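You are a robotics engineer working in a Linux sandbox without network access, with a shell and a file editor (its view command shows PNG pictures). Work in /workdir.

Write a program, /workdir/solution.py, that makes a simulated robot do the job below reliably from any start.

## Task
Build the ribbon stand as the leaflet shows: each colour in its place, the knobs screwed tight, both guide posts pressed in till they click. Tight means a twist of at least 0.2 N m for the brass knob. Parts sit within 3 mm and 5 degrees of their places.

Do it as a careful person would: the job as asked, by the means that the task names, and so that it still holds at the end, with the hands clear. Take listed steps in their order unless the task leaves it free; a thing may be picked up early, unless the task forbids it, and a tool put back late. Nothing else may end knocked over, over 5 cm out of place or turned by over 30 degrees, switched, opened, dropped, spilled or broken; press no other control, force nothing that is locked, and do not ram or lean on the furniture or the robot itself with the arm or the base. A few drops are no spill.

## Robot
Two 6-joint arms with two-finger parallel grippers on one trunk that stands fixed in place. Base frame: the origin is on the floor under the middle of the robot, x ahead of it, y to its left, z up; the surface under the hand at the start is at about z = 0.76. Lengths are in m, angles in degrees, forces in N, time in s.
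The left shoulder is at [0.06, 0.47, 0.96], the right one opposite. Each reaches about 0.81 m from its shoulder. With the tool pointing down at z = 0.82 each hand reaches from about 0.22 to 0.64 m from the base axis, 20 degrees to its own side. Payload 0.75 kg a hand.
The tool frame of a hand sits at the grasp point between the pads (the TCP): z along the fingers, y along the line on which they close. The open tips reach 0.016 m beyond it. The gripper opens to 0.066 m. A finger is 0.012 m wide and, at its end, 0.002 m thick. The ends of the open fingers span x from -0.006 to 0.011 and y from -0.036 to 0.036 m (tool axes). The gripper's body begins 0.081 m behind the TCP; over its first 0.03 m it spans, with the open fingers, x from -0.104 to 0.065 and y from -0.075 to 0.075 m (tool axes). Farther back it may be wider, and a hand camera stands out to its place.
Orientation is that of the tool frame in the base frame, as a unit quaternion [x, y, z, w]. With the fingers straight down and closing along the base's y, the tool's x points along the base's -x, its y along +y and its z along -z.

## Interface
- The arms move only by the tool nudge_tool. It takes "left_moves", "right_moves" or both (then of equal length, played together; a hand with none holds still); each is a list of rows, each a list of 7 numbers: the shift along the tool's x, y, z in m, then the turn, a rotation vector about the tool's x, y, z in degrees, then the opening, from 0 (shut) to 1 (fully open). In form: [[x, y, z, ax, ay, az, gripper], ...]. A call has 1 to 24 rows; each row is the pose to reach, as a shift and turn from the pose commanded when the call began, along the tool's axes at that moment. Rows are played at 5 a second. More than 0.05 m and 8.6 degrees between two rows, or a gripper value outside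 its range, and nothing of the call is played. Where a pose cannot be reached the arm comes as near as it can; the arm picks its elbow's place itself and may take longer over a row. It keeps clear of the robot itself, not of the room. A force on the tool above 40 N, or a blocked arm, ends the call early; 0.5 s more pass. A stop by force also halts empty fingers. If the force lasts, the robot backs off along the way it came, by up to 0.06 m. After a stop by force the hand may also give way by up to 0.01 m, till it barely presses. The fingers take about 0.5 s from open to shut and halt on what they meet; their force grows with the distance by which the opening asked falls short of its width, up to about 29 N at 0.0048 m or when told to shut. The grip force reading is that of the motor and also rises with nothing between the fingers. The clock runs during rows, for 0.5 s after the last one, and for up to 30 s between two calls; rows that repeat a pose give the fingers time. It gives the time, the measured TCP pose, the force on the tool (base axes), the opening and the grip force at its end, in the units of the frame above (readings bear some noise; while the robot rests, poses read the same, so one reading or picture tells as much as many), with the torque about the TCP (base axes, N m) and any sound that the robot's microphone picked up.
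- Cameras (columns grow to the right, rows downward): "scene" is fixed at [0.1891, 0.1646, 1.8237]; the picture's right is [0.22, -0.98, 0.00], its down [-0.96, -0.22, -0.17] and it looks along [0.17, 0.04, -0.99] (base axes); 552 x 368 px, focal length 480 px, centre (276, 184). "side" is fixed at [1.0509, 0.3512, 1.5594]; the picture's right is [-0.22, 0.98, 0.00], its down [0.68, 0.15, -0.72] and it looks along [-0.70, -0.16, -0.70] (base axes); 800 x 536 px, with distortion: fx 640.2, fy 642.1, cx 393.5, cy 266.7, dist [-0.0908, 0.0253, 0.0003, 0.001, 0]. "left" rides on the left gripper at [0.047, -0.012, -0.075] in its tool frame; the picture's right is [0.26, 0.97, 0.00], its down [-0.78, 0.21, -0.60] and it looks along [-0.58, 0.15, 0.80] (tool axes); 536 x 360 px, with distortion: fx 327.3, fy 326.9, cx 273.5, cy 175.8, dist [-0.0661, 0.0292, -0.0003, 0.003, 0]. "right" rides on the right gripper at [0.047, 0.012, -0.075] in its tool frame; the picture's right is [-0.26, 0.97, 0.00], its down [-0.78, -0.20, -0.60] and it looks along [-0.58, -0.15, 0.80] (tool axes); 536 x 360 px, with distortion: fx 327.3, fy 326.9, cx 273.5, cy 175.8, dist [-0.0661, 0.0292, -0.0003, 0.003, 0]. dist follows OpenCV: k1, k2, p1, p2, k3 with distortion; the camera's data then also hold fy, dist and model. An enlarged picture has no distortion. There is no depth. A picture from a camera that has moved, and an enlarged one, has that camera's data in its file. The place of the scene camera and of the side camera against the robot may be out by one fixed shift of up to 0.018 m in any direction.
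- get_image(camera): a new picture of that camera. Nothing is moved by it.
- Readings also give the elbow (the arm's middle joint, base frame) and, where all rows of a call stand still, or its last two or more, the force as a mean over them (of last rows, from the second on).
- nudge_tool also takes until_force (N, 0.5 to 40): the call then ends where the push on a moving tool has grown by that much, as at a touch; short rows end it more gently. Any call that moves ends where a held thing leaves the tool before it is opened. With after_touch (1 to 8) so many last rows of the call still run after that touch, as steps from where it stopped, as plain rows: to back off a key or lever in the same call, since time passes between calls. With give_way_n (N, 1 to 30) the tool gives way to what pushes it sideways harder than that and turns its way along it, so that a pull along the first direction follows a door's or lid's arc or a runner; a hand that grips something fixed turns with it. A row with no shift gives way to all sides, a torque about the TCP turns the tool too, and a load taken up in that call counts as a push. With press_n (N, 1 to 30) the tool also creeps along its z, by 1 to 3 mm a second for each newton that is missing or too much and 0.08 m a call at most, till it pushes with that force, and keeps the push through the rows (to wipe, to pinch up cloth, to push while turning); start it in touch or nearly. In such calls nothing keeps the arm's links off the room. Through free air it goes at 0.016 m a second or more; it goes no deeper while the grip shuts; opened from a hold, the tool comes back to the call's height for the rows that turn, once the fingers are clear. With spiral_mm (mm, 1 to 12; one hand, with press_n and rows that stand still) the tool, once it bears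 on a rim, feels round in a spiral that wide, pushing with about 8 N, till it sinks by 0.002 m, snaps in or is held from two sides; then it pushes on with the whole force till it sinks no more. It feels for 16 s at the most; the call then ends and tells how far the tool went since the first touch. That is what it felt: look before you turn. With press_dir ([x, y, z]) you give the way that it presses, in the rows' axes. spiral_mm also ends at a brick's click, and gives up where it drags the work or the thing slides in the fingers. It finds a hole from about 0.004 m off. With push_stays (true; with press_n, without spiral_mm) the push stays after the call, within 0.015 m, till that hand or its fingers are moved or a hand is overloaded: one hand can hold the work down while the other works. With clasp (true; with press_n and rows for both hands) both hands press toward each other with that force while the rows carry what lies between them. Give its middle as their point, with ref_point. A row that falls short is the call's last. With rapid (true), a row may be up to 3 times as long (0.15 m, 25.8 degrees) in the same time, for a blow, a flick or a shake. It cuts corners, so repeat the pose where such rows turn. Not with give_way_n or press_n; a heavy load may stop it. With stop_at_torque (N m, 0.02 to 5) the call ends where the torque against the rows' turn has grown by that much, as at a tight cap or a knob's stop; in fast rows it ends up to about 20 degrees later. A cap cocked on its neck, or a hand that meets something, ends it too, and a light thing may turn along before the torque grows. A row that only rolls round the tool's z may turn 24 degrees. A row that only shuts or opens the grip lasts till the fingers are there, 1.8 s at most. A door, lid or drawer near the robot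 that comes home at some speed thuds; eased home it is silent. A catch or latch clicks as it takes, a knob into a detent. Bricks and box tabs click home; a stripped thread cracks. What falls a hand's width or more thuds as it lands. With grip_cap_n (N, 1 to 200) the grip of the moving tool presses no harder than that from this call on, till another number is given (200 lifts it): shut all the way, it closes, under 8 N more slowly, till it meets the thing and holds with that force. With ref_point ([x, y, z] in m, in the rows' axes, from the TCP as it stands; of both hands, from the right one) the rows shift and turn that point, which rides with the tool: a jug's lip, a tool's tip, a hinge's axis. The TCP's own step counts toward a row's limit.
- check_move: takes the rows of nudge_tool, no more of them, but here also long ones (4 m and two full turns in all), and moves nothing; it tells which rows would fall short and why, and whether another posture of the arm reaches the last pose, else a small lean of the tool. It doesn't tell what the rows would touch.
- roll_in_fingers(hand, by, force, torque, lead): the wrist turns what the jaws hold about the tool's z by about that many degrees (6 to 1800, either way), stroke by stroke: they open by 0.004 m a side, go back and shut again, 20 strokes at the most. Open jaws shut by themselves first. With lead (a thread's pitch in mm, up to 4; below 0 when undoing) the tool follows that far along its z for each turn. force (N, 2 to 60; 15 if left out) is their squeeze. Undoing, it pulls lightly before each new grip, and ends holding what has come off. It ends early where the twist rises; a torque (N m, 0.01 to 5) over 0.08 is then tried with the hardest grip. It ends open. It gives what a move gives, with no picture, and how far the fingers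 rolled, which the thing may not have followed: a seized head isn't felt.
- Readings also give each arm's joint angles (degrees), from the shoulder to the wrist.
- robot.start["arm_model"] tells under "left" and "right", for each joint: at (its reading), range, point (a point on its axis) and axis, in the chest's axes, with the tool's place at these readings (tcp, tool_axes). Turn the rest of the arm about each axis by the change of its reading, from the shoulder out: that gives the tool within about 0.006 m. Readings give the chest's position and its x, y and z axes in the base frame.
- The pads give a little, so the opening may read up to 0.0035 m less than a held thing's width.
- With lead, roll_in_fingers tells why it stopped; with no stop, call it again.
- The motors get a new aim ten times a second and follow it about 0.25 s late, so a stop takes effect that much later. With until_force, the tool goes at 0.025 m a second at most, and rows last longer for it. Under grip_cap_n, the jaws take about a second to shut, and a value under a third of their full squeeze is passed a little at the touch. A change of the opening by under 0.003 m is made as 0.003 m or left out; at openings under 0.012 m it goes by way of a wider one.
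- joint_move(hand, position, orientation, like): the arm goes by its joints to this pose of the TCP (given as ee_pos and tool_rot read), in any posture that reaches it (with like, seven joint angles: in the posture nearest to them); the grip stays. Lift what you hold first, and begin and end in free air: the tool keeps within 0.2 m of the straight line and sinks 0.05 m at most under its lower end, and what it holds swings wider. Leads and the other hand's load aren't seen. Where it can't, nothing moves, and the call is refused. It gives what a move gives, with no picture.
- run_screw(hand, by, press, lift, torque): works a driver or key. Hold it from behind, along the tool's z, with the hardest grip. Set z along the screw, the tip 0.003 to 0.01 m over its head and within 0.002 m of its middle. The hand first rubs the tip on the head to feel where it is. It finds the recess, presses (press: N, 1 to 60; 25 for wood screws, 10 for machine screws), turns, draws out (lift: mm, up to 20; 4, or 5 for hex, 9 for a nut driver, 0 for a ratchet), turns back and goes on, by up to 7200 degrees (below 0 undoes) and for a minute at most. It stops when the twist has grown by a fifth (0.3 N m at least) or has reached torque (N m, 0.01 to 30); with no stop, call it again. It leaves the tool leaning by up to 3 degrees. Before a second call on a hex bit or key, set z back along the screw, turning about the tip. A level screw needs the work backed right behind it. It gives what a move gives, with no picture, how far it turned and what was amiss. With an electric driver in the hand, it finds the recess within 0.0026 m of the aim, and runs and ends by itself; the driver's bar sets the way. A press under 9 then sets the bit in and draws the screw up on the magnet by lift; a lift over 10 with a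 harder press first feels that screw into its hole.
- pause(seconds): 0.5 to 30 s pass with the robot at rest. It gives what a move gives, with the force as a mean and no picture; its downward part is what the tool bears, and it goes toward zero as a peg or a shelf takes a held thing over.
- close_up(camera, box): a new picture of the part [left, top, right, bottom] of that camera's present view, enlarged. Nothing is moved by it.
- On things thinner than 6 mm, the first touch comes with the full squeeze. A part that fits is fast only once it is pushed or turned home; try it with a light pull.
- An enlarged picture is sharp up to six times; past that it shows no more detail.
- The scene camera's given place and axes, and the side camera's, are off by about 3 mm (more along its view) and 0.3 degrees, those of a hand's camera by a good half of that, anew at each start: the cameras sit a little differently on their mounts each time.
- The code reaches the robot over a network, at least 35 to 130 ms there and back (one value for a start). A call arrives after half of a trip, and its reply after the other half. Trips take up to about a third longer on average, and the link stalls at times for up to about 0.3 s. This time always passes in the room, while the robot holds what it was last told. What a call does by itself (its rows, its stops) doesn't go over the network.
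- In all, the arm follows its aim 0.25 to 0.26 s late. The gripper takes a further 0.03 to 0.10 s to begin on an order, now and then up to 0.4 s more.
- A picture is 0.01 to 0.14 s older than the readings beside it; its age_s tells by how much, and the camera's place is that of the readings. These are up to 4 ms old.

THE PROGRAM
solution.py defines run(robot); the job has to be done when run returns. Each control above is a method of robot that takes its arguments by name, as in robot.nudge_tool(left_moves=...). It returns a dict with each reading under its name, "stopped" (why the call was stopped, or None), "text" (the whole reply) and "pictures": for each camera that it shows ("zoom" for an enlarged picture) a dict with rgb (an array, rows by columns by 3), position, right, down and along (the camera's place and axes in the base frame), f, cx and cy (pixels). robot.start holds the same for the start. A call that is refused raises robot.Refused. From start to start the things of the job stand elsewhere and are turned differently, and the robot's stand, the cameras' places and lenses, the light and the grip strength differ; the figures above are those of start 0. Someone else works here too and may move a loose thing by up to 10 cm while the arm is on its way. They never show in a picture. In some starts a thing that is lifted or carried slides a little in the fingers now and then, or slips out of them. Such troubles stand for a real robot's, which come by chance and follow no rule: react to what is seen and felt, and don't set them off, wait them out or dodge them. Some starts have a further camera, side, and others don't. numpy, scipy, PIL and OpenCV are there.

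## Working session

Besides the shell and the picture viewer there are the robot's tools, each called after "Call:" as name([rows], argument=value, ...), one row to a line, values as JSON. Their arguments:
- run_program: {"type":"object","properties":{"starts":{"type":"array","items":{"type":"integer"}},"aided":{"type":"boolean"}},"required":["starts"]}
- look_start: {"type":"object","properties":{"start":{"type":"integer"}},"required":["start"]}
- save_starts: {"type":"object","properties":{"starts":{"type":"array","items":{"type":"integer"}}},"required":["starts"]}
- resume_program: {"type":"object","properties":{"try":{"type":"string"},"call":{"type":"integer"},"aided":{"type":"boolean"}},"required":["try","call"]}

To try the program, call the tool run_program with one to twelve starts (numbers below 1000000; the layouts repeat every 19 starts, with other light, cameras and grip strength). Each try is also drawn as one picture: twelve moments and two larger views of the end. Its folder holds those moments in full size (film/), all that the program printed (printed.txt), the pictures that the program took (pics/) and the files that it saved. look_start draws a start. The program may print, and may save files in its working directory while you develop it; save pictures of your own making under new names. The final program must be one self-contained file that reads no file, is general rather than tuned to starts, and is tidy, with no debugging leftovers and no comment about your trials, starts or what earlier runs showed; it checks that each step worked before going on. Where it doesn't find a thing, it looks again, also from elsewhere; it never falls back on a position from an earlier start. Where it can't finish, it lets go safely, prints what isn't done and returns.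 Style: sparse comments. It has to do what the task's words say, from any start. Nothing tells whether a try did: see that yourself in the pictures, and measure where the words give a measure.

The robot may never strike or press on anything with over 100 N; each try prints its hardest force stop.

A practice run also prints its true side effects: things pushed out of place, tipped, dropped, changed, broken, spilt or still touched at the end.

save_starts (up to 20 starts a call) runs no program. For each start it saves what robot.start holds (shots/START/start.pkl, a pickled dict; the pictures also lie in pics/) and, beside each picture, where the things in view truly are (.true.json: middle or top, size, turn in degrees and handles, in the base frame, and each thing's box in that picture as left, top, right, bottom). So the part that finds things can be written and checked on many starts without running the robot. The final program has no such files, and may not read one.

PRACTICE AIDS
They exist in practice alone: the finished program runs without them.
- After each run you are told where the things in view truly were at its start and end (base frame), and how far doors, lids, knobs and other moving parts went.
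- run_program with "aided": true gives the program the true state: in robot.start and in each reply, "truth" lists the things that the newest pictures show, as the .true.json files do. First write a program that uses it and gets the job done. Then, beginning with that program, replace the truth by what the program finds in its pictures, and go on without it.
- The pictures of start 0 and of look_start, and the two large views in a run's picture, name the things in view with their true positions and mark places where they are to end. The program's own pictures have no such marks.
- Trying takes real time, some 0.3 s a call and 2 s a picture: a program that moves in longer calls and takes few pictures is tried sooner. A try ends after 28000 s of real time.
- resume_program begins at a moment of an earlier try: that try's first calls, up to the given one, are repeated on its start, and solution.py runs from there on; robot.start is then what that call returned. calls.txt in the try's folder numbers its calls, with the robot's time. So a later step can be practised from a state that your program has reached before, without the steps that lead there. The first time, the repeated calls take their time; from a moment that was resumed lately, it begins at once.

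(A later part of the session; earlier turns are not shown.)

View /workdir/work/a.png

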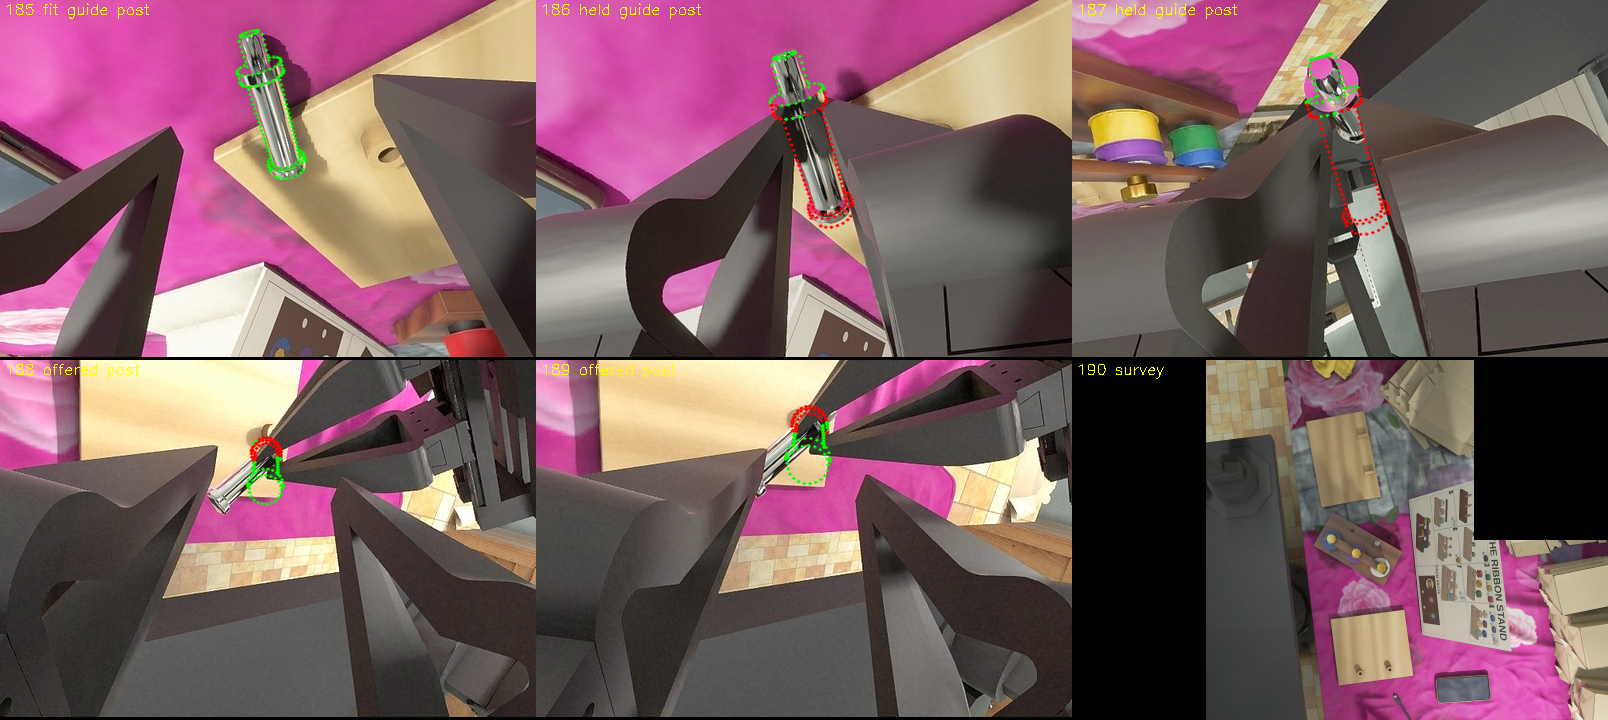

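```bash
cd /workdir; ls; wc -l src/*.py; ls runs | tail -15
```

```text
pics
runs
shots
solution.py
src
start0
work
   548 src/a_core.py
   142 src/b_calib.py
   217 src/c_model.py
   227 src/d_find.py
   169 src/e_plan.py
   886 src/f_job.py
  2189 total
055_start60011
055_start808080
055_start999331
056_start2040
056_start2043
056_start2046
056_start2047
056_start2049
056_start2053
056_start2056
056_start2059
056_start2062
056_start2066
056_start271828
056_start999331
```

```bash
cd /workdir; sed -n 1,520p src/f_job.py
```

```text
# ---------------------------------------------------------------- the job

# Poses (x, y, z, yaw, lean, way of the lean) from which each hand's camera sees the table for the calibration.
VIEWS = {
    "right": [(0.30, -0.25, 0.96, 40, 0, 0), (0.44, -0.22, 0.94, 120, 0, 0), (0.38, -0.10, 0.93, 80, 0, 0),
              (0.47, -0.06, 0.94, 170, 18, 45), (0.32, -0.02, 0.95, 0, 0, 0), (0.42, 0.04, 0.94, -80, 18, 55),
              (0.45, -0.08, 0.95, -110, 0, 0), (0.36, -0.16, 0.97, 60, 20, 0), (0.30, -0.05, 0.94, -30, 15, 120)],
    "left": [(0.36, 0.70, 0.95, -90, 0, 0), (0.44, 0.62, 0.94, -130, 15, 20), (0.30, 0.55, 0.97, 10, 0, 0),
             (0.40, 0.42, 0.94, 95, 0, 0), (0.46, 0.40, 0.95, -80, 20, -90), (0.34, 0.30, 0.99, 20, 0, 0),
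             (0.47, 0.30, 0.94, 130, 0, 0), (0.40, 0.20, 0.94, -100, 0, 0), (0.30, 0.16, 0.95, -20, 10, -50),
             (0.42, 0.06, 0.94, 70, 0, 0), (0.44, -0.02, 0.95, -140, 22, -50), (0.33, 0.02, 0.93, -50, 0, 0),
             (0.36, 0.50, 0.95, 60, 20, 120)]}
STUD_TOP, SPINDLE_TOP, BASE_TOP = 0.0973, 0.0806, 0.022
TIPS, PADS = np.array([0.003, 0, 0.016]), np.array([0, 0, 0.009])
# How far off the base may be, in mm and degrees.
STILL, NUDGED, SEEN_ANEW = [1.2, 1.2, 0.8, 0.3, 0.3, 0.5], [4, 4, 0.8, 0.3, 0.3, 1.5], [4, 4, 3, 0.7, 0.7, 1.5]


def seats(names, spots, height):
    return [Thing(name, KINDS[name][0], pose(None, np.r_[spot, height] / 1000)) for name, spot in zip(names, spots)]


# The leaflet's steps, as places in the base's frame.
STEPS = (seats(["spacer ring"] * 3, SPINDLES, 22)
         + seats(["red reel", "yellow reel", "green reel"], SPINDLES, 33)
         + seats(["white reel", "purple reel", "blue reel"], SPINDLES, 62)
         + seats(["top bar"], SPINDLES[1:], 80.6)
         + seats(["knob"] * 3, SPINDLES, 90.6)
         + seats(["guide post"] * 2, HOLES, 11))


class Job:
    def __init__(self, robot):
        self.robot = robot
        self.left, self.right = self.arms = Arm(robot, "left"), Arm(robot, "right")
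        self.overhead = Overhead(robot)
        self.world = World(TABLE)
        self.reference = self.finder = self.base_seen_from = None
        self.held, self.holds, self.parked = dict.fromkeys(self.arms), {}, set()
        self.as_found, self.last_seen, self.doubtful, self.failed, self.eyes = [], [], [], [], []

    # ------------------------------------------------------------ moving

    def lifted(self, arm, q):
        """The posture with the shoulder raised till the hand and its load pass over the stand."""
        points = hand_points(0.04)[::7]
        if self.held[arm]:
            points = np.vstack([points, apply(self.held[arm].T, self.held[arm].shape.points)])
        for _ in range(60):
            if apply(arm.forward(q), points)[:, 2].min() > self.world.table + 0.135:
                break
            q = q + [0, -0.75, 0, 0, 0.75, 0]
        return q

    def travel(self, arm, T, alone=True):
        goal = arm.solve(T)
        if goal is None:
            raise Trouble("a pose is out of reach")
        if alone:
            self.park(self.left if arm is self.right else self.right)
        self.parked.discard(arm)
        over = [self.lifted(arm, q) for q in np.linspace(arm.q, goal, int(np.abs(goal - arm.q).max() / 8) + 2)]
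        path = [*np.linspace(arm.q, over[0], 4)[1:], *over, *np.linspace(over[-1], goal, 4)[1:]]
        arm.follow([q for q, before in zip(path, [arm.q] + path) if np.abs(q - before).max() > 0.01] or [goal])

    def park(self, arm):
        if arm not in self.parked:
            self.travel(arm, pose(hand_rotation(arm.side * 90), [0.05, arm.side * 0.78, 1.12]), alone=False)
            self.parked.add(arm)

    # ------------------------------------------------------------ seeing

    def tour(self, spin=0, every=1):
        """Pictures of the table from both hands."""
        for arm in (self.right, self.left):
            for *place, yaw, lean, towards in VIEWS[arm.name][::every]:
                T = pose(hand_rotation(yaw + spin, lean, towards), place)
                if arm.solve(T) is not None:
                    self.travel(arm, T)
                    yield arm.look()

    def prepare(self):
        self.park(self.right)
        self.park(self.left)
        pictures = [self.overhead.survey()]
        for spin in (0, 40, -40):
            pictures += self.tour(spin)
            try:
                self.world.table = calibrate(self.arms, self.overhead, pictures)
            except Trouble as trouble:
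                print("Taking more pictures, as", trouble)
            else:
                self.reference, self.world.edge = pictures[0], near_edge(pictures[0], self.world.table)
                return self.survey(self.reference)
        raise Trouble("the cameras could not be calibrated")

    def missing(self, name):
        return (sum(seat.name == name for seat in STEPS if seat not in self.world.placed)
                - sum(thing.name == name for thing in self.world.loose))

    def survey(self, picture=None):
        """Finds the fixtures and the base with the overhead camera, and forgets the parts that may have moved."""
        self.park(self.right)
        self.park(self.left)
        world, finder = self.world, Finder(picture or self.overhead.survey(), self.reference, self.world)
        keep("survey", finder.picture)  #dev
        world.fixed[1:] = [finder.leaflet()]
        self.finder = finder = finder.without(world.fixed[1:])
        still = [thing for thing in world.loose if thing in self.as_found and finder.unchanged(thing)]
        self.last_seen += [thing for thing in world.loose if thing not in still]
        world.loose, world.boards, self.base_seen_from = still, [], None
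        for name in ("long board", "short board"):
            world.boards += [thing for _, thing in finder.find(name, world.boards, 1)[:1]]
        if not (world.base and self.refit(world.base, finder.picture, [3, 3, 1, 0.1, 0.1, 1.5], 0.5)):
            found = finder.find("base", world.boards, 1)
            if not found:
                raise Trouble("the base is not found")
            log("  found base", "%.2f" % found[0][0], 1000 * found[0][1].middle)  #dev
            before, world.base = world.base, found[0][1]
            if world.placed and world.base.T[:3, 0] @ before.T[:3, 0] < 0:
                world.base.T = world.base.T @ pose(turn(UP, 180))

    def candidates(self, finder, name, fallen, changes_only=False):
        """What may be loose parts of a kind in a picture; one that may have fallen is also sought on the stand."""
        world = self.world
        known = [part for part in world.built if not fallen or KINDS[part.name][1] == KINDS[name][1]] + world.loose
        found = finder.without(known, changes_only).find(
            name, world.boards + world.built + world.loose, self.missing(name), fallen)
        log("  found", name, [("%.2f" % merit, np.round(1000 * thing.middle).tolist(), "%.2f" % thing.axis[2]) for merit, thing in found[:5]])  #dev
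        return [(merit, thing) for merit, thing in found if merit > 0.12][:self.missing(name) + 2]

    def views(self, thing):
        """Up to two pictures of a thing's place from near by, from different sides, and new ones if it can."""
        point, options, pictures = thing.middle, [], []
        heights = np.array([0.09, 0.13, 0.17]) + 0.06 * (thing.shape is BAR)
        for arm, yaw, height, lean in itertools.product(self.arms, range(0, 360, 30), heights, (0, 25, 40)):
            R = hand_rotation(yaw, lean, bearing(point - arm.shoulder))
            T = pose(R, point - R @ [-0.65 * height, 0, height])
            q = arm.solve(T) if arm.stretch(T) < 0.98 else None
            eye = (T @ arm.camera)[:3, 3]
            if q is not None and q[2] < 140 and angle(eye - point, UP) < 55 and self.world.room(T, Arm.FULL) > 0.012:
                if clearance(np.linspace(point, eye, 60)[6:], self.world.things()).min() > 0.003:
                    cost = 20 * height + lean / 12 + abs(q[5]) / 180 + (arm is self.right)
                    options.append((cost + sum(np.linalg.norm(eye - old) < 0.01 for old in self.eyes), arm, T, eye))
        for _, arm, T, eye in sorted(options, key=cheapest):
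            if len(pictures) < 2 and all(angle(eye - point, picture.eye - point) > 35 for picture in pictures):
                arm.opening = Arm.FULL
                self.travel(arm, T)
                pictures.append(arm.look())
                self.eyes.append(eye)
        return pictures

    def examine(self, guess, pictures, fallen=None):
        """The parts that pictures from near by agree on at about a place, the likeliest first."""
        guesses, found = [guess], []
        if not pictures:
            return []
        finder = Finder(pictures[0], self.reference, self.world, square(guess.middle, guess.shape.radius + 0.035))
        guesses += [thing for _, thing in self.candidates(finder, guess.name, fallen)] if fallen is not None else []
        others, spin = self.world.things(), 12 if guess.shape is KNOB else 3
        for thing in guesses:
            supports = []
            for shown, spread in ((pictures, [4, 4, 4, 5, 5, spin]), (pictures[-1:], [2, 2, 2, 3, 3, 3]),
                                  (pictures[:1], [0.7] * 6)):
                thing.T, support = fit(thing, shown, others, spread)
                supports.append(np.nan_to_num(support))
            if thing.shape is POST:
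                thing.T = right_way_round(thing, pictures, others)
            colour = 0.5 + finder.cover(thing) if thing.shape is BAR else min(1, 0.7 + 2 * finder.cover(thing))
            thing.shaky = min(supports[1:]) < 0.36
            found.append((np.sqrt(supports[1] * supports[2]) * colour, thing))
            note("examined %s %.2f %s %s" % (thing.name, found[-1][0], np.round(supports, 2), np.round(1000 * thing.middle)), pictures[0], thing, thing.T, finder.cover(thing), others)  #dev
        return [thing for merit, thing in sorted(found, key=lambda item: item[1].shaky - item[0])
                if merit > 0.43 and not finder.miscoloured(thing)
                and apply(thing.T, thing.shape.points)[:, 2].min() > self.world.table - 0.007]

    def locate(self, name, found, fallen):
        """Adds missing parts to the loose ones, taking a close look at all but the plainest candidates."""
        world = self.world
        for merit, thing in found:
            if self.missing(name) and world.is_loose(thing):
                options = [thing] if merit > 0.5 and not fallen else self.examine(thing, self.views(thing), fallen)
                for option in [option for option in options if world.is_loose(option)][:1]:
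                    (self.doubtful if option.shaky or len(self.failures(option)) > 1 else world.loose).append(option)

    def failures(self, thing):
        """The tool's poses in which taking a thing at this place has failed."""
        return [tool for place, tool in self.failed if np.linalg.norm(place - thing.middle) < 0.02]

    def penalty(self, thing, tool):
        return 3 * sum(gap(tool, tried)[1] < 20 for tried in self.failures(thing))

    def take_stock(self, needed):
        """Looks for the missing parts in the latest survey, and for the needed one all over the table."""
        finder, self.finder, self.doubtful = self.finder, None, []
        names = sorted(dict.fromkeys(seat.name for seat in STEPS), key=lambda name: name == needed)
        if finder and not self.as_found:
            for name in dict.fromkeys(seat.name for seat in STEPS):
                self.locate(name, self.candidates(finder, name, False), False)
            self.as_found = list(self.world.loose)
        elif finder:
            for name in names:
                self.locate(name, [(0, thing) for thing in self.last_seen[::-1] if thing.name == name], True)
                for changes_only in (True, False):
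                    if self.missing(name):
                        self.locate(name, self.candidates(finder, name, True, changes_only), True)
        self.last_seen = []
        if finder and not self.world.parts(needed):
            for picture in self.tour(60 * len(self.failed)):
                near = Finder(picture, self.reference, self.world, square(picture.eye, 0.25))
                found = self.candidates(near, needed, True)
                self.locate(needed, [(merit, thing) for merit, thing in found[:1] if merit > 0.28], True)
                if self.world.parts(needed):
                    break
        if not self.world.parts(needed):
            last_resort = [thing for thing in self.doubtful if thing.name == needed]
            if not last_resort:
                raise Trouble("no %s is found" % needed)
            self.world.loose.append(last_resort[0])

    def in_hand(self, arm):
        return [self.held[arm].at(arm.T @ self.held[arm].T)] if self.held[arm] else []

    def measure(self, thing, picture, spread):
        others = self.world.things(thing) + self.in_hand(self.left) + self.in_hand(self.right)
        T, support = fit(thing, [picture], others, spread)
        note("fit " + thing.name, picture, thing, T, support, others)  #dev
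        return T, support

    def refit(self, thing, picture, spread, least):
        """Moves a thing to where a picture shows it; False if it isn't there, None if its place is hidden."""
        T, support = self.measure(thing, picture, spread)
        if support >= least:
            thing.T = T
        return None if np.isnan(support) else bool(support >= least)

    def see_base(self, picture, spreads=(STILL, NUDGED)):
        """Measures the base, if it shows. It takes a clearly better fit to believe that it has moved further."""
        T, support = self.measure(self.world.base, picture, spreads[0])
        for spread in spreads[1:]:
            moved, better = self.measure(self.world.base, picture, spread)
            if better > support + 0.04 * (support >= 0.4):
                log("    moved base", support, better)  #dev
                T, support = moved, better
        if support < 0.4:
            raise Trouble("the base is not where it was")
        if not np.isnan(support):
            self.world.base.T = T

    def holding(self, arm):
        return bool(self.held[arm]) and -0.009 < arm.width - WIDTHS[self.held[arm].shape] < 0.004

    def see_held(self, arm, picture, spread=(1.5, 0.3, 1.5, 0.7, 1.5, 1)):
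        """Measures how a thing sits in the fingers, where it may have slid."""
        held, = self.in_hand(arm)
        if not self.holding(arm):
            raise Trouble("the %s is not in the fingers" % held.name)
        spin = [0, 0, 0, 0, 0, 10 * (held.shape is KNOB)]
        T, support = fit(held, [picture], [], np.add(spread, spin), arm.T[:3, :3])
        slid, better = fit(held, [picture], [], np.add([4, 1, 4, 2, 12, 2], spin), arm.T[:3, :3])
        if better > np.nan_to_num(support) + 0.06:
            log("    slid", support, better)  #dev
            T, support = slid, better
        note("held " + held.name, picture, held, T, support, [], arm)  #dev
        if not support > 0.4:
            raise Trouble("the %s is not seen in the fingers" % held.name)
        self.held[arm].T = inverse(arm.T) @ T

    @staticmethod
    def seated(seat, part, base):
        """A part in the base's frame if it is at a seat, else None."""
        part = part.at(inverse(base) @ part.T)
        miss = part.middle - seat.middle
        log("  seat", 1000 * miss, round(angle(part.axis, UP), 1))  #dev
        return part if np.linalg.norm(miss[:2]) < 0.003 and miss[2] > -0.005 and part.axis[2] > 0.95 else None

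    def examine_seat(self, seat):
        """The part that is at a seat, or None; the base is measured in the same picture, so that errors cancel."""
        base = self.world.base
        guess = seat.at(base.T @ seat.T)
        pictures = self.views(guess)
        for part in self.examine(guess, pictures)[:1]:
            T, support = fit(base, pictures[:1], self.world.things(base) + [part], SEEN_ANEW)
            note("base with part", pictures[0], base, T, support, self.world.things(base) + [part])  #dev
            return self.seated(seat, part, T if support > 0.4 else base.T) or self.seated(seat, part, base.T)

    def see_seat(self, seat):
        """The part that the hand has just left at a seat, or None."""
        world, picture = self.world, self.left.look()
        world.placed.append(seat)
        try:
            self.see_base(picture, [NUDGED, SEEN_ANEW] if seat.shape is KNOB else [STILL, NUDGED])
        finally:
            world.placed.pop()
        self.base_seen_from = self.left.T
        part = seat.at(world.base.T @ seat.T)
        seen = self.refit(part, picture, [0.8, 0.8, 2.5, 2, 2, {KNOB: 15, BAR: 0.5}.get(seat.shape, 1)], 0.45)
        return self.seated(seat, part, world.base.T) if seen else None

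    # ------------------------------------------------------------ picking up and setting down

    def view_pose(self, arm, tool):
        for back, aside, share in itertools.product((0.07, 0.05, 0.03), (0.02, 0), (0.85, 0.65, 0.4, 0.2, 0)):
            T = raised(backed(tool, back * (1 - share)), back * share) @ pose(None, [aside, 0, 0])
            if arm.stretch(T) < 0.99 and arm.solve(T) is not None:
                break
        return T

    def sight(self, arm, thing, tool):
        """Measures a thing and its neighbours from near by; False if it lies otherwise than planned for."""
        world, planned = self.world, thing.at(thing.T)
        arm.opening = Arm.FULL
        self.travel(arm, self.view_pose(arm, tool))
        picture = arm.look()
        if not self.refit(thing, picture, [4, 4, 2.5, 5, 5, 12 if thing.shape is KNOB else 3], 0.42):
            world.loose.remove(thing)
            raise Trouble("the %s is not where it was seen" % thing.name)
        if thing.shape is POST and abs(thing.axis[2]) < 0.7:
            thing.T = right_way_round(thing, [picture], world.things(thing))
        for other in world.loose:
            if other is not thing and np.linalg.norm(other.middle - thing.middle) < 0.07 + other.shape.radius:
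                self.refit(other, picture, [3, 3, 2, 3, 3, 3], 0.6)
        return np.linalg.norm(thing.middle - planned.middle) < 0.015 and angle(thing.axis, planned.axis) < 15

    def pick(self, arm, thing, hold, tool):
        def aim():
            T = levelled(thing)
            spins = np.arange(0, 360, 180 if thing.shape is BAR else 1)
            return min((hold.tool(T, spin) for spin in spins), key=lambda option: gap(option, tool)[1])

        self.failed.append((thing.middle, tool))
        if not self.sight(arm, thing, tool):
            self.failed.pop()
            return False
        near, opening = arm.line(backed(aim(), 0.028)), opening_for(thing.shape)
        if not near or arm.solve(aim(), near[-1]) is None or self.world.room(aim(), opening, thing) < -0.003:
            log("  no way in")  #dev
            return False
        arm.follow(near)
        if not self.refit(thing, arm.look(), [1.5, 1.5, 1.5, 2, 2, 5 if thing.shape is KNOB else 2], 0.4):
            raise Trouble("the %s is not where it was seen" % thing.name)
        tool, tips = aim(), np.array([0, 0, 0.012])
        arm.opening = opening
        arm.go(backed(tool, 0.02))
        arm.settle(backed(tool, (apply(tool, tips) - apply(arm.T, tips))[2] / tool[2, 2]), tips, 0.0015)
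        if arm.land(tool, tips, tolerance=0.0009) > 0.005:
            raise Trouble("the fingers do not get down round the %s" % thing.name)
        arm.grip(0)
        log("  gripped", arm.width, arm.reply[arm.name + "_grip_force"], 1000 * apply(inverse(tool), arm.T[:3, 3]))  #dev
        self.world.loose.remove(thing)
        self.held[arm], self.holds[arm] = thing.at(inverse(arm.T) @ thing.T), hold
        self.held[arm].T[1, 3] -= self.held[arm].middle[1]
        arm.go(raised(arm.T, 0.02), 0.007)
        self.see_held(arm, arm.look(), (2, 1, 2, 1, 1.5, 2))
        self.failed.pop()
        return True

    def tool_over(self, arm, T, like):
        """The tool's pose that puts the held thing at T, turned about its axis much as in another pose."""
        back = inverse(self.held[arm].T)
        spins = np.arange(0, 360, 180 if self.held[arm].shape is BAR else 1)
        return min((T @ pose(turn(UP, spin)) @ back for spin in spins), key=lambda option: gap(option, like)[1])

    def release(self, arm, rise):
        thing, = self.in_hand(arm)
        arm.grip(opening_for(thing.shape))
        self.held[arm] = None
        arm.rise(rise)
        return thing

    def set_down(self, arm, T, tool):
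        self.travel(arm, raised(self.tool_over(arm, T, tool), 0.02))
        self.see_held(arm, arm.look())
        arm.land(self.tool_over(arm, T, tool), self.held[arm].middle, 0.001, tolerance=0.003, twist=5)
        thing = self.release(arm, 0.02)
        thing.T = facing(thing, T[:3, 2])
        self.world.loose.append(thing)
        self.refit(thing, arm.look(), [2, 2, 2, 3, 3, 5], 0.5)

    def put_away(self, arm):
        """Sets the held thing down at a free spot."""
        thing, world = self.held[arm], self.world
        turns = [turn(UP, yaw) @ turn([0, 1, 0], tilt) for tilt in (0, 90, 45) for yaw in range(0, 360, 45)]
        spots = sorted(world.free_spots(thing), key=lambda spot: np.linalg.norm(spot[0] - arm.T[:3, 3]) + max(
            np.linalg.norm((spot[0] - arm.shoulder)[:2]), 0.5) - 10 * spot[1])[:12]
        for R, (spot, _) in itertools.product(turns, spots):
            there = thing.at(resting(thing.shape, R, spot))
            for cost, tool in world.options(arm, there, self.holds[arm])[:1]:
                if cost < 6:
                    self.travel(arm, raised(self.tool_over(arm, there.T, tool), 0.01))
                    arm.sink(thing.middle, there.middle[2])
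                    return world.loose.append(self.release(arm, 0.03))
        raise Trouble("no place to set the %s down" % thing.name)

    def topple(self, bar):
        """Tips over the bar that stands on its edge, with the open fingers astride it."""
        world, ways, opening = self.world, [], opening_for(BAR)
        flat = bar.at(resting(BAR, turn(UP, bearing(bar.T[:3, 0])), bar.middle + UP * 0.005))
        for arm, hold, push in itertools.product(self.arms, holds(BAR), np.outer([-0.03, 0.03], flat.T[:3, 1])):
            fallen = apply(shifted(flat.T, 0.6 * push - UP * 0.012), BAR.lines[0])
            for cost, tool in world.options(arm, flat, hold, but=[bar]):
                room = min(clearance(fallen, world.obstacles(bar)).min(), world.room(shifted(tool, push), opening, bar))
                ways.append((hold.cost + cost - 300 * room, arm, tool, push))
        if not ways:
            return self.dislodge(bar)
        _, arm, tool, push = min(ways, key=cheapest)
        log("  topple", arm.name, 1000 * push)  #dev
        arm.opening = opening
        self.travel(arm, raised(tool, 0.02))
        arm.land(tool, TIPS, tolerance=0.002)
        arm.shift_along(push)
        arm.rise(0.03)
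        bar.T = shifted(flat.T, 0.7 * push - UP * 0.017)

    def dislodge(self, thing):
        """Drags a thing that no hold fits into the open, pinched by its end faces or under the shut fingertips."""
        world, shift, start = self.world, self.world.way_out(thing), thing.middle
        top = np.r_[start[:2], apply(thing.T, thing.shape.points)[:, 2].max()]
        grips = [(3, 0.003, hand_rotation(yaw, lean), top, TIPS) for yaw in range(0, 360, 30) for lean in (0, 20, -20)]
        if thing.shape is not BAR and abs(thing.axis[2]) < 0.35:
            grips += [(0, min(thing.shape.high[2] + 0.012, Arm.FULL), hand_rotation(bearing(thing.axis) + side, lean),
                       start + UP * 0.002, PADS) for side in (-90, 90) for lean in (0, 20, -20, 35, -35)]
        ways = []
        for arm, (price, opening, R, place, point) in itertools.product(self.arms, grips):
            tool = pose(R, place - R @ point)
            price += self.penalty(thing, tool)
            ways.append((price + world.rating(arm, [tool, shifted(tool, shift), raised(tool, 0.02)], opening, thing),
                         arm, opening, tool))
        cost, arm, opening, tool = min(ways, key=cheapest)
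        self.failed.append((start, tool))
        log("  dislodge", arm.name, round(cost, 1), opening, 1000 * shift, tool[:3, 2])  #dev
        if cost == np.inf:
            raise Trouble("there is no way to take the %s" % thing.name)
        if self.sight(arm, thing, tool):
            tool, pinch = shifted(tool, thing.middle - start), opening > 0.01
            arm.opening = opening
            arm.go(raised(tool, 0.025))
            arm.land(tool, TIPS, 0 if pinch else 0.012, tolerance=0.001)
            if pinch:
                arm.grip(0)
            arm.go(shifted(arm.T, shift + UP * (0.002 if pinch else -0.006)), 0.005, learn=False)
            arm.grip(opening)
            arm.rise(0.04)
            thing.T = shifted(thing.T, shift)

    # ------------------------------------------------------------ planning

    def takes(self, arm, thing, wanted):
        """The ways for an arm to take a thing, as cost, hold and tool's pose; those that failed count as worse."""
        found = []
        for hold in wanted:
            options = [(hold.cost + cost + self.penalty(thing, tool), hold, tool)
                       for cost, tool in self.world.options(arm, thing, hold)]
            found += sorted(options, key=cheapest)[:1]
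        return sorted(found, key=cheapest)

    def seat_options(self, seat, hold):
        world = self.world
        part = seat.at(world.base.T @ seat.T)
        rise = STUD_TOP + 0.007 - seat.T[2, 3] if seat.shape is not POST else 0.025
        options = world.options(self.left, part, hold, rise)
        along, seen = world.base.T[:3, 0], self.base_seen_from
        return sorted(((cost + 2 * (tool[:3, 1] @ along) ** 2 + (0 if seen is None else gap(tool, seen)[1] / 300), tool)
                       for cost, tool in options), key=cheapest)

    def seat_pose(self, seat):
        """A pose of the tool at a seat, for when no hold is chosen yet."""
        for hold in sorted(holds(seat.shape), key=lambda hold: hold.cost):
            for _, tool in self.seat_options(seat, hold)[:1]:
                return tool
        raise Trouble("the place of the %s is out of reach" % seat.name)

    def direct(self, thing, seat):
        """The best way for the left hand to take a thing straight to its seat: cost, hold, both poses; or None."""
        best = (20,)
        for hold in sorted(holds(thing.shape), key=lambda hold: hold.cost):
            if hold.cost < best[0] and (hold.pitch == 0 or thing.shape not in (KNOB, POST)):
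                for cost, _, take in self.takes(self.left, thing, [hold]):
                    if cost < best[0]:
                        for extra, put in self.seat_options(seat, hold)[:1]:
                            best = min(best, (cost + extra, cost, hold, take, put), key=cheapest)
        return best[1:]

    def relay(self, thing, taker, goals):
        """Moves a thing to where a hand takes it well. A goal is a tilt for it and the holds wanted then."""
        world, best = self.world, (np.inf,)
        giver = self.left if taker is self.right else self.right
        takes = sorted(((cost, arm, hold, tool) for arm in self.arms
                        for cost, hold, tool in self.takes(arm, thing, holds(thing.shape))), key=cheapest)
        spots = sorted(world.free_spots(thing), key=lambda spot: max(
            np.linalg.norm((spot[0] - taker.shoulder)[:2]), 0.53) + 0.5 * max(
            np.linalg.norm((spot[0] - giver.shoulder)[:2]), 0.55) - spot[1])
        for R, wanted in goals:
            turns = [turn(UP, yaw) @ R for yaw in range(0, 360, 45 if R is LYING or thing.shape is BAR else 360)]
            for cost, arm, hold, tool in takes[:8]:
                for (rank, (spot, _)), turned in itertools.product(enumerate(spots[:8]), turns):
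                    if cost + 0.1 * rank < best[0] - 0.3:
                        there = thing.at(resting(thing.shape, turned, spot))
                        for extra, put in world.options(arm, there, hold, but=[thing])[:1]:
                            again = min([next_hold.cost + option[0] for next_hold in wanted for option
                                         in world.options(taker, there, next_hold, but=[thing])], default=np.inf)
                            if cost + 0.1 * rank + extra + again < best[0]:
                                best = (cost + 0.1 * rank + extra + again, arm, hold, tool, there.T, put)
            if len(best) > 1:
                _, arm, hold, tool, T, put = best
                log("  relay", arm.name, hold.pitch, round(best[0], 1), T[:3, 3] * 1000, T[:3, 2])  #dev
                if self.pick(arm, thing, hold, tool):
                    self.set_down(arm, T, put)
                return True
        return False

    def meeting(self, hold):
        """Where the hands meet with a post that the right one has in this hold: the post's pose and both tools'."""
        best, cap = (np.inf,), holds(POST)[0]
        points = hand_points(0.03)
        body = points[points[:, 2] < -0.04]
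        for y, tilt, towards, spin in itertools.product((0, -0.06), (38, 52), (75, 100, 125), range(0, 360, 15)):
            T = pose(turn(heading(towards + 90), tilt), [0.34, y, 0.9])
```

```bash
cd /workdir; sed -n 520,890p src/f_job.py
```

```text
            T = pose(turn(heading(towards + 90), tilt), [0.34, y, 0.9])
            right = hold.tool(T, spin)
            q = self.right.solve(right) if angle(right[:3, 2], -UP) < 72 else None
            if q is None or q[4] < 15 or self.right.solve(backed(right, 0.05), q) is None:
                continue
            tree = cKDTree(apply(right, points))
            for left in (cap.tool(T, spin) for spin in range(0, 360, 30)):
                p = self.left.solve(left)
                if p is not None:
                    room = tree.query(apply(left, np.vstack([body, body + [0.025, 0, -0.04]])))[0].min()
                    cost = (0.03 / room) ** 4 + sum(
                        (joints[5] / 165) ** 8 + (joints[3] / 60) ** 2 + (45 / joints[2]) ** 4 for joints in (p, q))
                    best = min(best, (cost, T, right, left), key=cheapest)
        if len(best) == 1:
            raise Trouble("the hands cannot meet")
        return best[1:]

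    def see_offered(self, post, pivots, spread):
        """Measures the post in the right hand with the left camera, trying angles by which it may have pivoted."""
        left, right = self.arms
        picture = left.look()
        right.read(left.reply)
        picture.other_hands = [(right.T, right.width)]
        pads, fits = right.T @ pose(None, PADS), []
        for pivot in pivots:
            guess = post.at(pads @ pose(turn([0, 1, 0], pivot)) @ inverse(pads) @ post.T)
            T, support = fit(guess, [picture], [], spread, pads[:3, :3])
            fits.append((0.005 * abs(pivot) - np.nan_to_num(support), T, support))
        _, T, support = min(fits, key=cheapest)
        note("offered post", picture, post, T, support, [])  #dev
        if not support > 0.4 or not self.holding(right):
            raise Trouble("the guide post is not seen in the right hand")
        post.T = T

    def hand_over(self):
        """Passes the post that the right hand has by its shaft to the left one, cap first."""
        left, right = self.arms
        T, offer, take = self.meeting(self.holds[right])
        self.travel(right, self.tool_over(right, T, offer))
        self.see_held(right, right.look())
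        post, = self.in_hand(right)
        left.opening = 0.04
        self.travel(left, take @ pose(None, [0.025, 0, -0.04]), alone=False)
        cap, tips = holds(POST)[0], np.array([0, 0, 0.012])
        for distance, pivots, spread in ((0.021, range(-15, 16, 5), [2.5, 2.5, 2.5, 1.5, 3, 1.5]),
                                         (0.012, [0], [1.5, 1.5, 1.5, 1, 1, 1])):
            self.see_offered(post, pivots, spread)
            take = min((cap.tool(post.T, spin) for spin in range(360)), key=lambda option: gap(option, take)[1])
            left.opening = 0.032
            left.go(backed(take, distance), 0.01)
        left.land(take, tips, tolerance=0.0008)
        left.grip(0)
        log("  gripped", left.width, 1000 * apply(inverse(take), left.T[:3, 3]))  #dev
        if left.width < 0.0125:
            raise Trouble("the left hand missed the guide post's cap")
        self.held[left], self.holds[left] = post.at(inverse(left.T) @ post.T), cap
        right.grip(0.034)
        self.held[right] = None
        right.back_off(0.07)
        self.park(right)
        self.see_held(left, left.look(), (2, 1, 2, 2, 4, 1))

    def inspect_base(self, seat, put):
        """Measures the base with the empty hand, from much the posture that a part goes on in."""
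        seen = self.base_seen_from
        tool = self.view_pose(self.left, raised(put, max(SPINDLE_TOP - 0.03 - seat.T[2, 3], -0.02)
                                                if seat.shape is not POST else -0.04))
        if seen is None or gap(seen, tool)[1] > 12 or gap(seen, tool)[0] > 0.13:
            self.left.opening = Arm.FULL
            self.travel(self.left, tool)
            self.see_base(self.left.look(), [SEEN_ANEW])
            self.base_seen_from = self.left.T

    def fetch(self, seat):
        """Gets the part for a seat into the left hand; returns the tool's pose for seating it."""
        world, left, right = self.world, self.left, self.right
        for _ in range(6):
            self.take_stock(seat.name)
            thing = min(world.parts(seat.name), key=lambda thing: (
                len(self.failures(thing)) > 1,
                thing.middle[2] < world.table + BASE_TOP or clearance(thing.middle[None], [world.base], 0.04)[0] > 0.03,
                np.linalg.norm(thing.middle - left.shoulder)))
            if thing.shape is BAR and abs(thing.T[2, 1]) > 0.9:
                self.topple(thing)
                self.survey()
                continue
            thing.T = facing(thing, unit(left.shoulder - thing.middle) + UP)
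            cost, hold, take, put = self.direct(thing, seat) or (np.inf, None, None, None)
            log("  plan", hold and hold.pitch, round(cost, 1))  #dev
            if not hold or (cost > 4 and any(way[0] + 3 < cost for way in self.takes(right, thing, holds(seat.shape)))):
                if seat.shape is POST:
                    by_shaft = [hold for hold in holds(POST) if 90 <= abs(hold.pitch) <= 120 and hold.height <= 31]
                    ways = [way for way in self.takes(right, thing, by_shaft) if way[0] < 8]
                    if ways:
                        put = self.seat_pose(seat)
                        self.inspect_base(seat, put)
                        log("  handover", ways[0][1].pitch, round(ways[0][0], 1))  #dev
                        if self.pick(right, thing, *ways[0][1:]):
                            self.hand_over()
                            return put
                        continue
                    taker, goals = right, [(LYING, [hold for hold in by_shaft if hold.cost == 0])]
                else:
                    slanted = [hold for hold in holds(seat.shape) if abs(hold.pitch) == 45]
                    taker, goals = left, [(UPRIGHT, holds(seat.shape)[:1]), (LYING, slanted)]
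                if self.relay(thing, taker, goals):
                    continue
            if not hold:
                self.dislodge(thing)
                self.survey()
                continue
            self.inspect_base(seat, put)
            if self.pick(left, thing, hold, take):
                return put
        raise Trouble("the %s could not be taken" % seat.name)

    # ------------------------------------------------------------ building

    def enter(self, seat, put, mouth, depth, needed):
        """Lines the held part up and lowers it past a mouth's height; tries again where it lands on the rim.

        needed is the depth that shows it to be in, at the first try and at later ones.
        """
        arm, felt = self.left, None
        world = self.world  #dev
        clear = BASE_TOP + 0.018 if seat.shape is POST else STUD_TOP + 0.011
        for attempt, aside in enumerate([(0, 0), (0, 0), (-2.2, 0), (2.2, 0), (0, 1.8), (0, -1.8)]):
            if attempt:
                arm.unload()
                arm.go(self.over_seat(seat, put, clear), 0.01)
            else:
                self.travel(arm, self.over_seat(seat, put, clear))
            picture = arm.look()
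            self.see_held(arm, picture)
            if seat.shape is not BAR:  # The bar hides too much of the base.
                self.see_base(picture)
            if felt:  # A picture tells little of how low a post hangs, but a touch does.
                sight = self.held[arm].T[:3, 3] - arm.camera[:3, 3]
                self.held[arm].T[:3, 3] += sight * (felt - self.held[arm].T[2, 3]) / sight[2]
            foot = self.held[arm].T[:3, 3]
            if seat.shape is KNOB and np.hypot(*foot[:2]) > 0.0038:
                raise Trouble("the knob sits too far off the wrist's axis to be turned")
            shift = arm.T[:3, :2] @ aside * [0.001, 0.001, 0]
            above = arm.land(shifted(self.over_seat(seat, put, mouth), shift), foot, depth,
                             twist=0.2 if seat.shape is BAR else 2)
            log("  entered %.1f" % (1000 * above), 1000 * apply(inverse(world.base.T @ seat.T), self.in_hand(arm)[0].T[:3, 3]))  #dev
            if above < -needed[attempt > 0]:
                return
            felt = seat.shape is POST and foot[2] + above
        raise Trouble("the %s does not go in" % seat.name)

    def over_seat(self, seat, put, height):
        return self.tool_over(self.left, self.world.base.T @ raised(seat.T, height - seat.T[2, 3]), put)

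    def thread(self, seat, put):
        """Lowers the held ring, reel or bar over its spindle onto its seat."""
        arm, level = self.left, seat.T[2, 3]
        mouth = STUD_TOP if seat.shape is BAR else SPINDLE_TOP
        self.enter(seat, put, mouth, 0.006, (0.003, 0.003))
        foot = self.held[arm].T[:3, 3]
        for height in np.linspace(mouth - 0.006, level + 0.004, int((mouth - level) / 0.025) + 2)[1:]:
            miss = arm.carry(foot, apply(self.over_seat(seat, put, height), foot))
            log("    lowered", 1000 * miss)  #dev
            if miss[2] > 0.008:
                break
        if arm.sink(foot, apply(self.over_seat(seat, put, level), foot)[2]) > mouth - level - 0.008:
            raise Trouble("the %s does not go down" % seat.name)
        self.release(arm, max(STUD_TOP + 0.01 - level, 0.035))

    def regrip(self, seat):
        """Shuts the fingers on the knob that sits on its stud, their tips well above the bar."""
        arm = self.left
        place = apply(self.world.base.T @ seat.T, UP * 0.017)
        for _ in range(3):
            log("    regrip", 1000 * (place - apply(arm.T, PADS)), "tilt %.1f" % angle(arm.T[:3, 2], -UP))  #dev
            if -0.003 < apply(arm.T, PADS)[2] - place[2] < 0.002 and angle(arm.T[:3, 2], -UP) < 3:
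                break
            R = swing(arm.T[:3, 2], -UP) @ arm.T[:3, :3]
            arm.land(pose(R, place - R @ PADS), PADS, tolerance=0.002)
        arm.settle(shifted(arm.T, (place - apply(arm.T, PADS)) * [1, 1, 0]), PADS, 0.001)
        arm.grip(0)
        if abs(arm.width - WIDTHS[KNOB]) > 0.005:
            raise Trouble("the knob is not on its stud")

    def stroke(self):
        """Turns the knob as far as the wrist goes, leaning on it so that the base stays; returns the most twist met."""
        arm, most = self.left, 0
        arm.push(PADS, 8)
        while arm.rolled < 160:
            if arm.roll(min(165 - arm.rolled, 140), 6, stop_at_torque=0.12):
                arm.push(PADS, 12)
                for _ in range(min(10, int((170 - arm.rolled) / 3))):
                    arm.roll(3)
                    most = max(most, arm.twist)
                    log("    tighten j6 %.1f lag %.2f twist %.2f w %.1f" % (arm.rolled, (arm.reading - arm.command)[5], arm.twist, 1000 * arm.width), arm.force)  #dev
                    if most > 0.42:
                        break
                break
        log("    stroke twist %.2f w %.1f" % (arm.twist, 1000 * arm.width), arm.force)  #dev
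        return most

    def screw(self, seat, put):
        """Turns the knob on its stud down tight, stroke by stroke; returns it as seen then, or None."""
        arm = self.left
        if not self.held[arm]:
            arm.opening = 0.04
            self.travel(arm, raised(put, 0.03))
            self.regrip(seat)
        self.held[arm] = None
        arm.relax()
        enough = 0.38
        for _ in range(16):
            twist = self.stroke()
            log("    tips above bar %.1f" % (1000 * apply(inverse(self.world.base.T @ seat.T), apply(arm.T, TIPS))[2]))  #dev
            if apply(inverse(self.world.base.T @ seat.T), apply(arm.T, TIPS))[2] < 0.002:
                twist = 0  # The fingertips may have rubbed on the bar.
            arm.grip(0.04)
            if twist:
                arm.rise(0.03)
                arm.synchronise()
                self.travel(arm, raised(put, 0.035))
                knob = self.see_seat(seat)
                if twist > enough or knob is None:
                    return knob
                enough = max(enough - 0.04, 0.3)  # The fingers slipped round the knob, or the base turned along.
            arm.roll(-165 - arm.rolled)
            self.regrip(seat)
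        raise Trouble("the knob does not come tight")

    def press(self, post, put):
        """Presses on the cap of the post that stands in its hole, with the shut fingertips."""
        arm = self.left
        top = apply(self.world.base.T @ post.T, UP * POST.high[2])
        if gap(arm.T, raised(put, 0.03))[0] > 0.015:
            self.travel(arm, raised(put, 0.03))
        arm.grip(0.003)
        if arm.land(shifted(arm.T, top - apply(arm.T, TIPS)), TIPS, 0.002, tolerance=0.001) > 0.008:
            raise Trouble("the guide post stands too high")
        if not arm.clicked:
            arm.push(TIPS, 32)
        arm.relax()
        arm.opening = opening_for(POST)
        arm.rise(0.02)

    def step(self, seat, again):
        """Brings one part into its seat, going on from what an earlier attempt has left there."""
        arm, part = self.left, None
        log("STEP", seat.name, again)  #dev
        snapshot(self, "step", seat, again)  #dev
        if again:
            put = self.seat_pose(seat)
            self.inspect_base(seat, put)
            part = self.examine_seat(seat)
        if part is None:
            put = self.fetch(seat)
            snapshot(self, "fetched", seat, put)  #dev
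        if seat.shape is KNOB:
            if part is None:
                self.enter(seat, put, STUD_TOP, 0.005, (-0.0015, -0.0022))
            part = self.screw(seat, put)
        elif seat.shape is POST:
            if part is None:
                self.enter(seat, put, BASE_TOP, 0.0105, (0.0068, 0.006))
                self.release(arm, 0.03)
                part = self.see_seat(seat)
            if part and not arm.clicked:
                self.press(part, put)
                part = self.see_seat(seat)
            if part and not arm.clicked and part.T[2, 3] > seat.T[2, 3] + 0.0007:
                raise Trouble("the guide post has not clicked in")
        elif part is None:
            self.thread(seat, put)
            part = self.see_seat(seat)
        if part is None or abs(part.middle[2] - seat.middle[2]) > 0.0045 or angle(part.axis, UP) > 5:
            raise Trouble("the %s is not in its place" % seat.name)
        self.world.placed.append(seat)
        self.failed, self.eyes, arm.sounds = [], [], ""

    def let_go(self):
        """Sets down what the hands hold and takes them clear."""
        for arm in self.arms:
            arm.wait()
            if not self.holding(arm):
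                self.held[arm] = None
                if arm not in self.parked:
                    arm.grip(arm.width + 0.012)
                    arm.back_off(0.03)
        for arm in sorted(self.arms, key=self.holding):
            if arm not in self.parked:
                foot = (self.in_hand(arm)[0].T if self.held[arm] else arm.T @ pose(None, TIPS))[2, 3]
                arm.rise(max(self.world.table + STUD_TOP + 0.015 - foot, 0.01))
            if self.held[arm]:
                self.put_away(arm)
            self.park(arm)
            arm.synchronise()

    def draw_near(self):
        """Slides the base a little towards the left arm, where that would have to work stretched out."""
        arm, base, world = self.left, self.world.base, self.world
        tools = [raised(holds(seat.shape)[0].tool(base.T @ seat.T, 0), 0.015) for seat in STEPS[-5:]]
        outline = apply(base.T, BASE.lines[0][BASE.lines[0][:, 2] < 0.001] + UP * 0.004)

        def cost(shift):
            way = outline + np.linspace(0, 1, 6)[1:, None, None] * shift
            if shift.any() and (clearance(way, world.things(base)) < np.minimum(
                    clearance(outline, world.things(base)) - 0.0005, 0.008)).any():
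                return np.inf
            stretch = max(0.945, *(arm.stretch(shifted(tool, shift)) for tool in tools))
            return stretch + 0.012 * shift.any() + 0.1 * np.linalg.norm(shift)

        shift = min((length * heading(way) for length in (0, 0.015, 0.025) for way in range(0, 360, 15)), key=cost)
        if not shift.any():
            return
        log("  draw near", 1000 * shift, cost(shift), cost(0 * shift))  #dev
        spindle = apply(base.T, np.array([*SPINDLES[1], 62]) / 1000)
        tool = min((pose(hand_rotation(bearing(shift) + side), spindle) for side in (-90, 90)),
                   key=lambda tool: abs(wrap(bearing(-tool[:3, 0]) - bearing(spindle - arm.shoulder))))
        arm.opening = 0.04
        self.travel(arm, raised(tool, 0.06))
        arm.go(tool, 0.01)
        arm.grip(0.022)
        arm.go(shifted(tool, shift + 0.003 * unit(shift)), 0.003)
        arm.grip(0.04)
        arm.rise(0.06)
        base.T = shifted(base.T, shift)
        self.survey()

    def insist(self, seat):
        """Does a step, starting over from a fresh look at the table where it goes wrong."""
        for attempt in range(10):
            if attempt < self.__dict__.get("first", 0): continue  #dev
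            self.first = 0  #dev
            try:
                if attempt:
                    self.let_go()
                    self.survey()
                if not self.as_found:
                    self.take_stock(seat.name)
                    self.draw_near()
                return self.step(seat, attempt > 0)
            except (Trouble, self.robot.Refused, ValueError, cv2.error) as trouble:
                print("Trying again, as", trouble)
                log("TROUBLE", trouble)  #dev
                if not isinstance(trouble, Trouble): log(traceback.format_exc()); print("ODD ERROR")  #dev
        raise Trouble("the %s could not be fitted" % seat.name)

    def build(self):
        self.prepare()
        for seat in STEPS:
            self.insist(seat)


def run(robot):
    robot = Counted(robot)  #dev
    job = Job(robot)
    try:
        job.build()
        print("The ribbon stand is built.")
    except Exception as trouble:
        log(traceback.format_exc())  #dev
        print("Stopped, as %s. Not done: %s." % (trouble, ", ".join(
            seat.name for seat in STEPS if seat not in job.world.placed)))
    try:
        job.let_go()
    except (Trouble, robot.Refused) as trouble:
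        print("The hands are not clear, as", trouble)
    finish()  #dev
```

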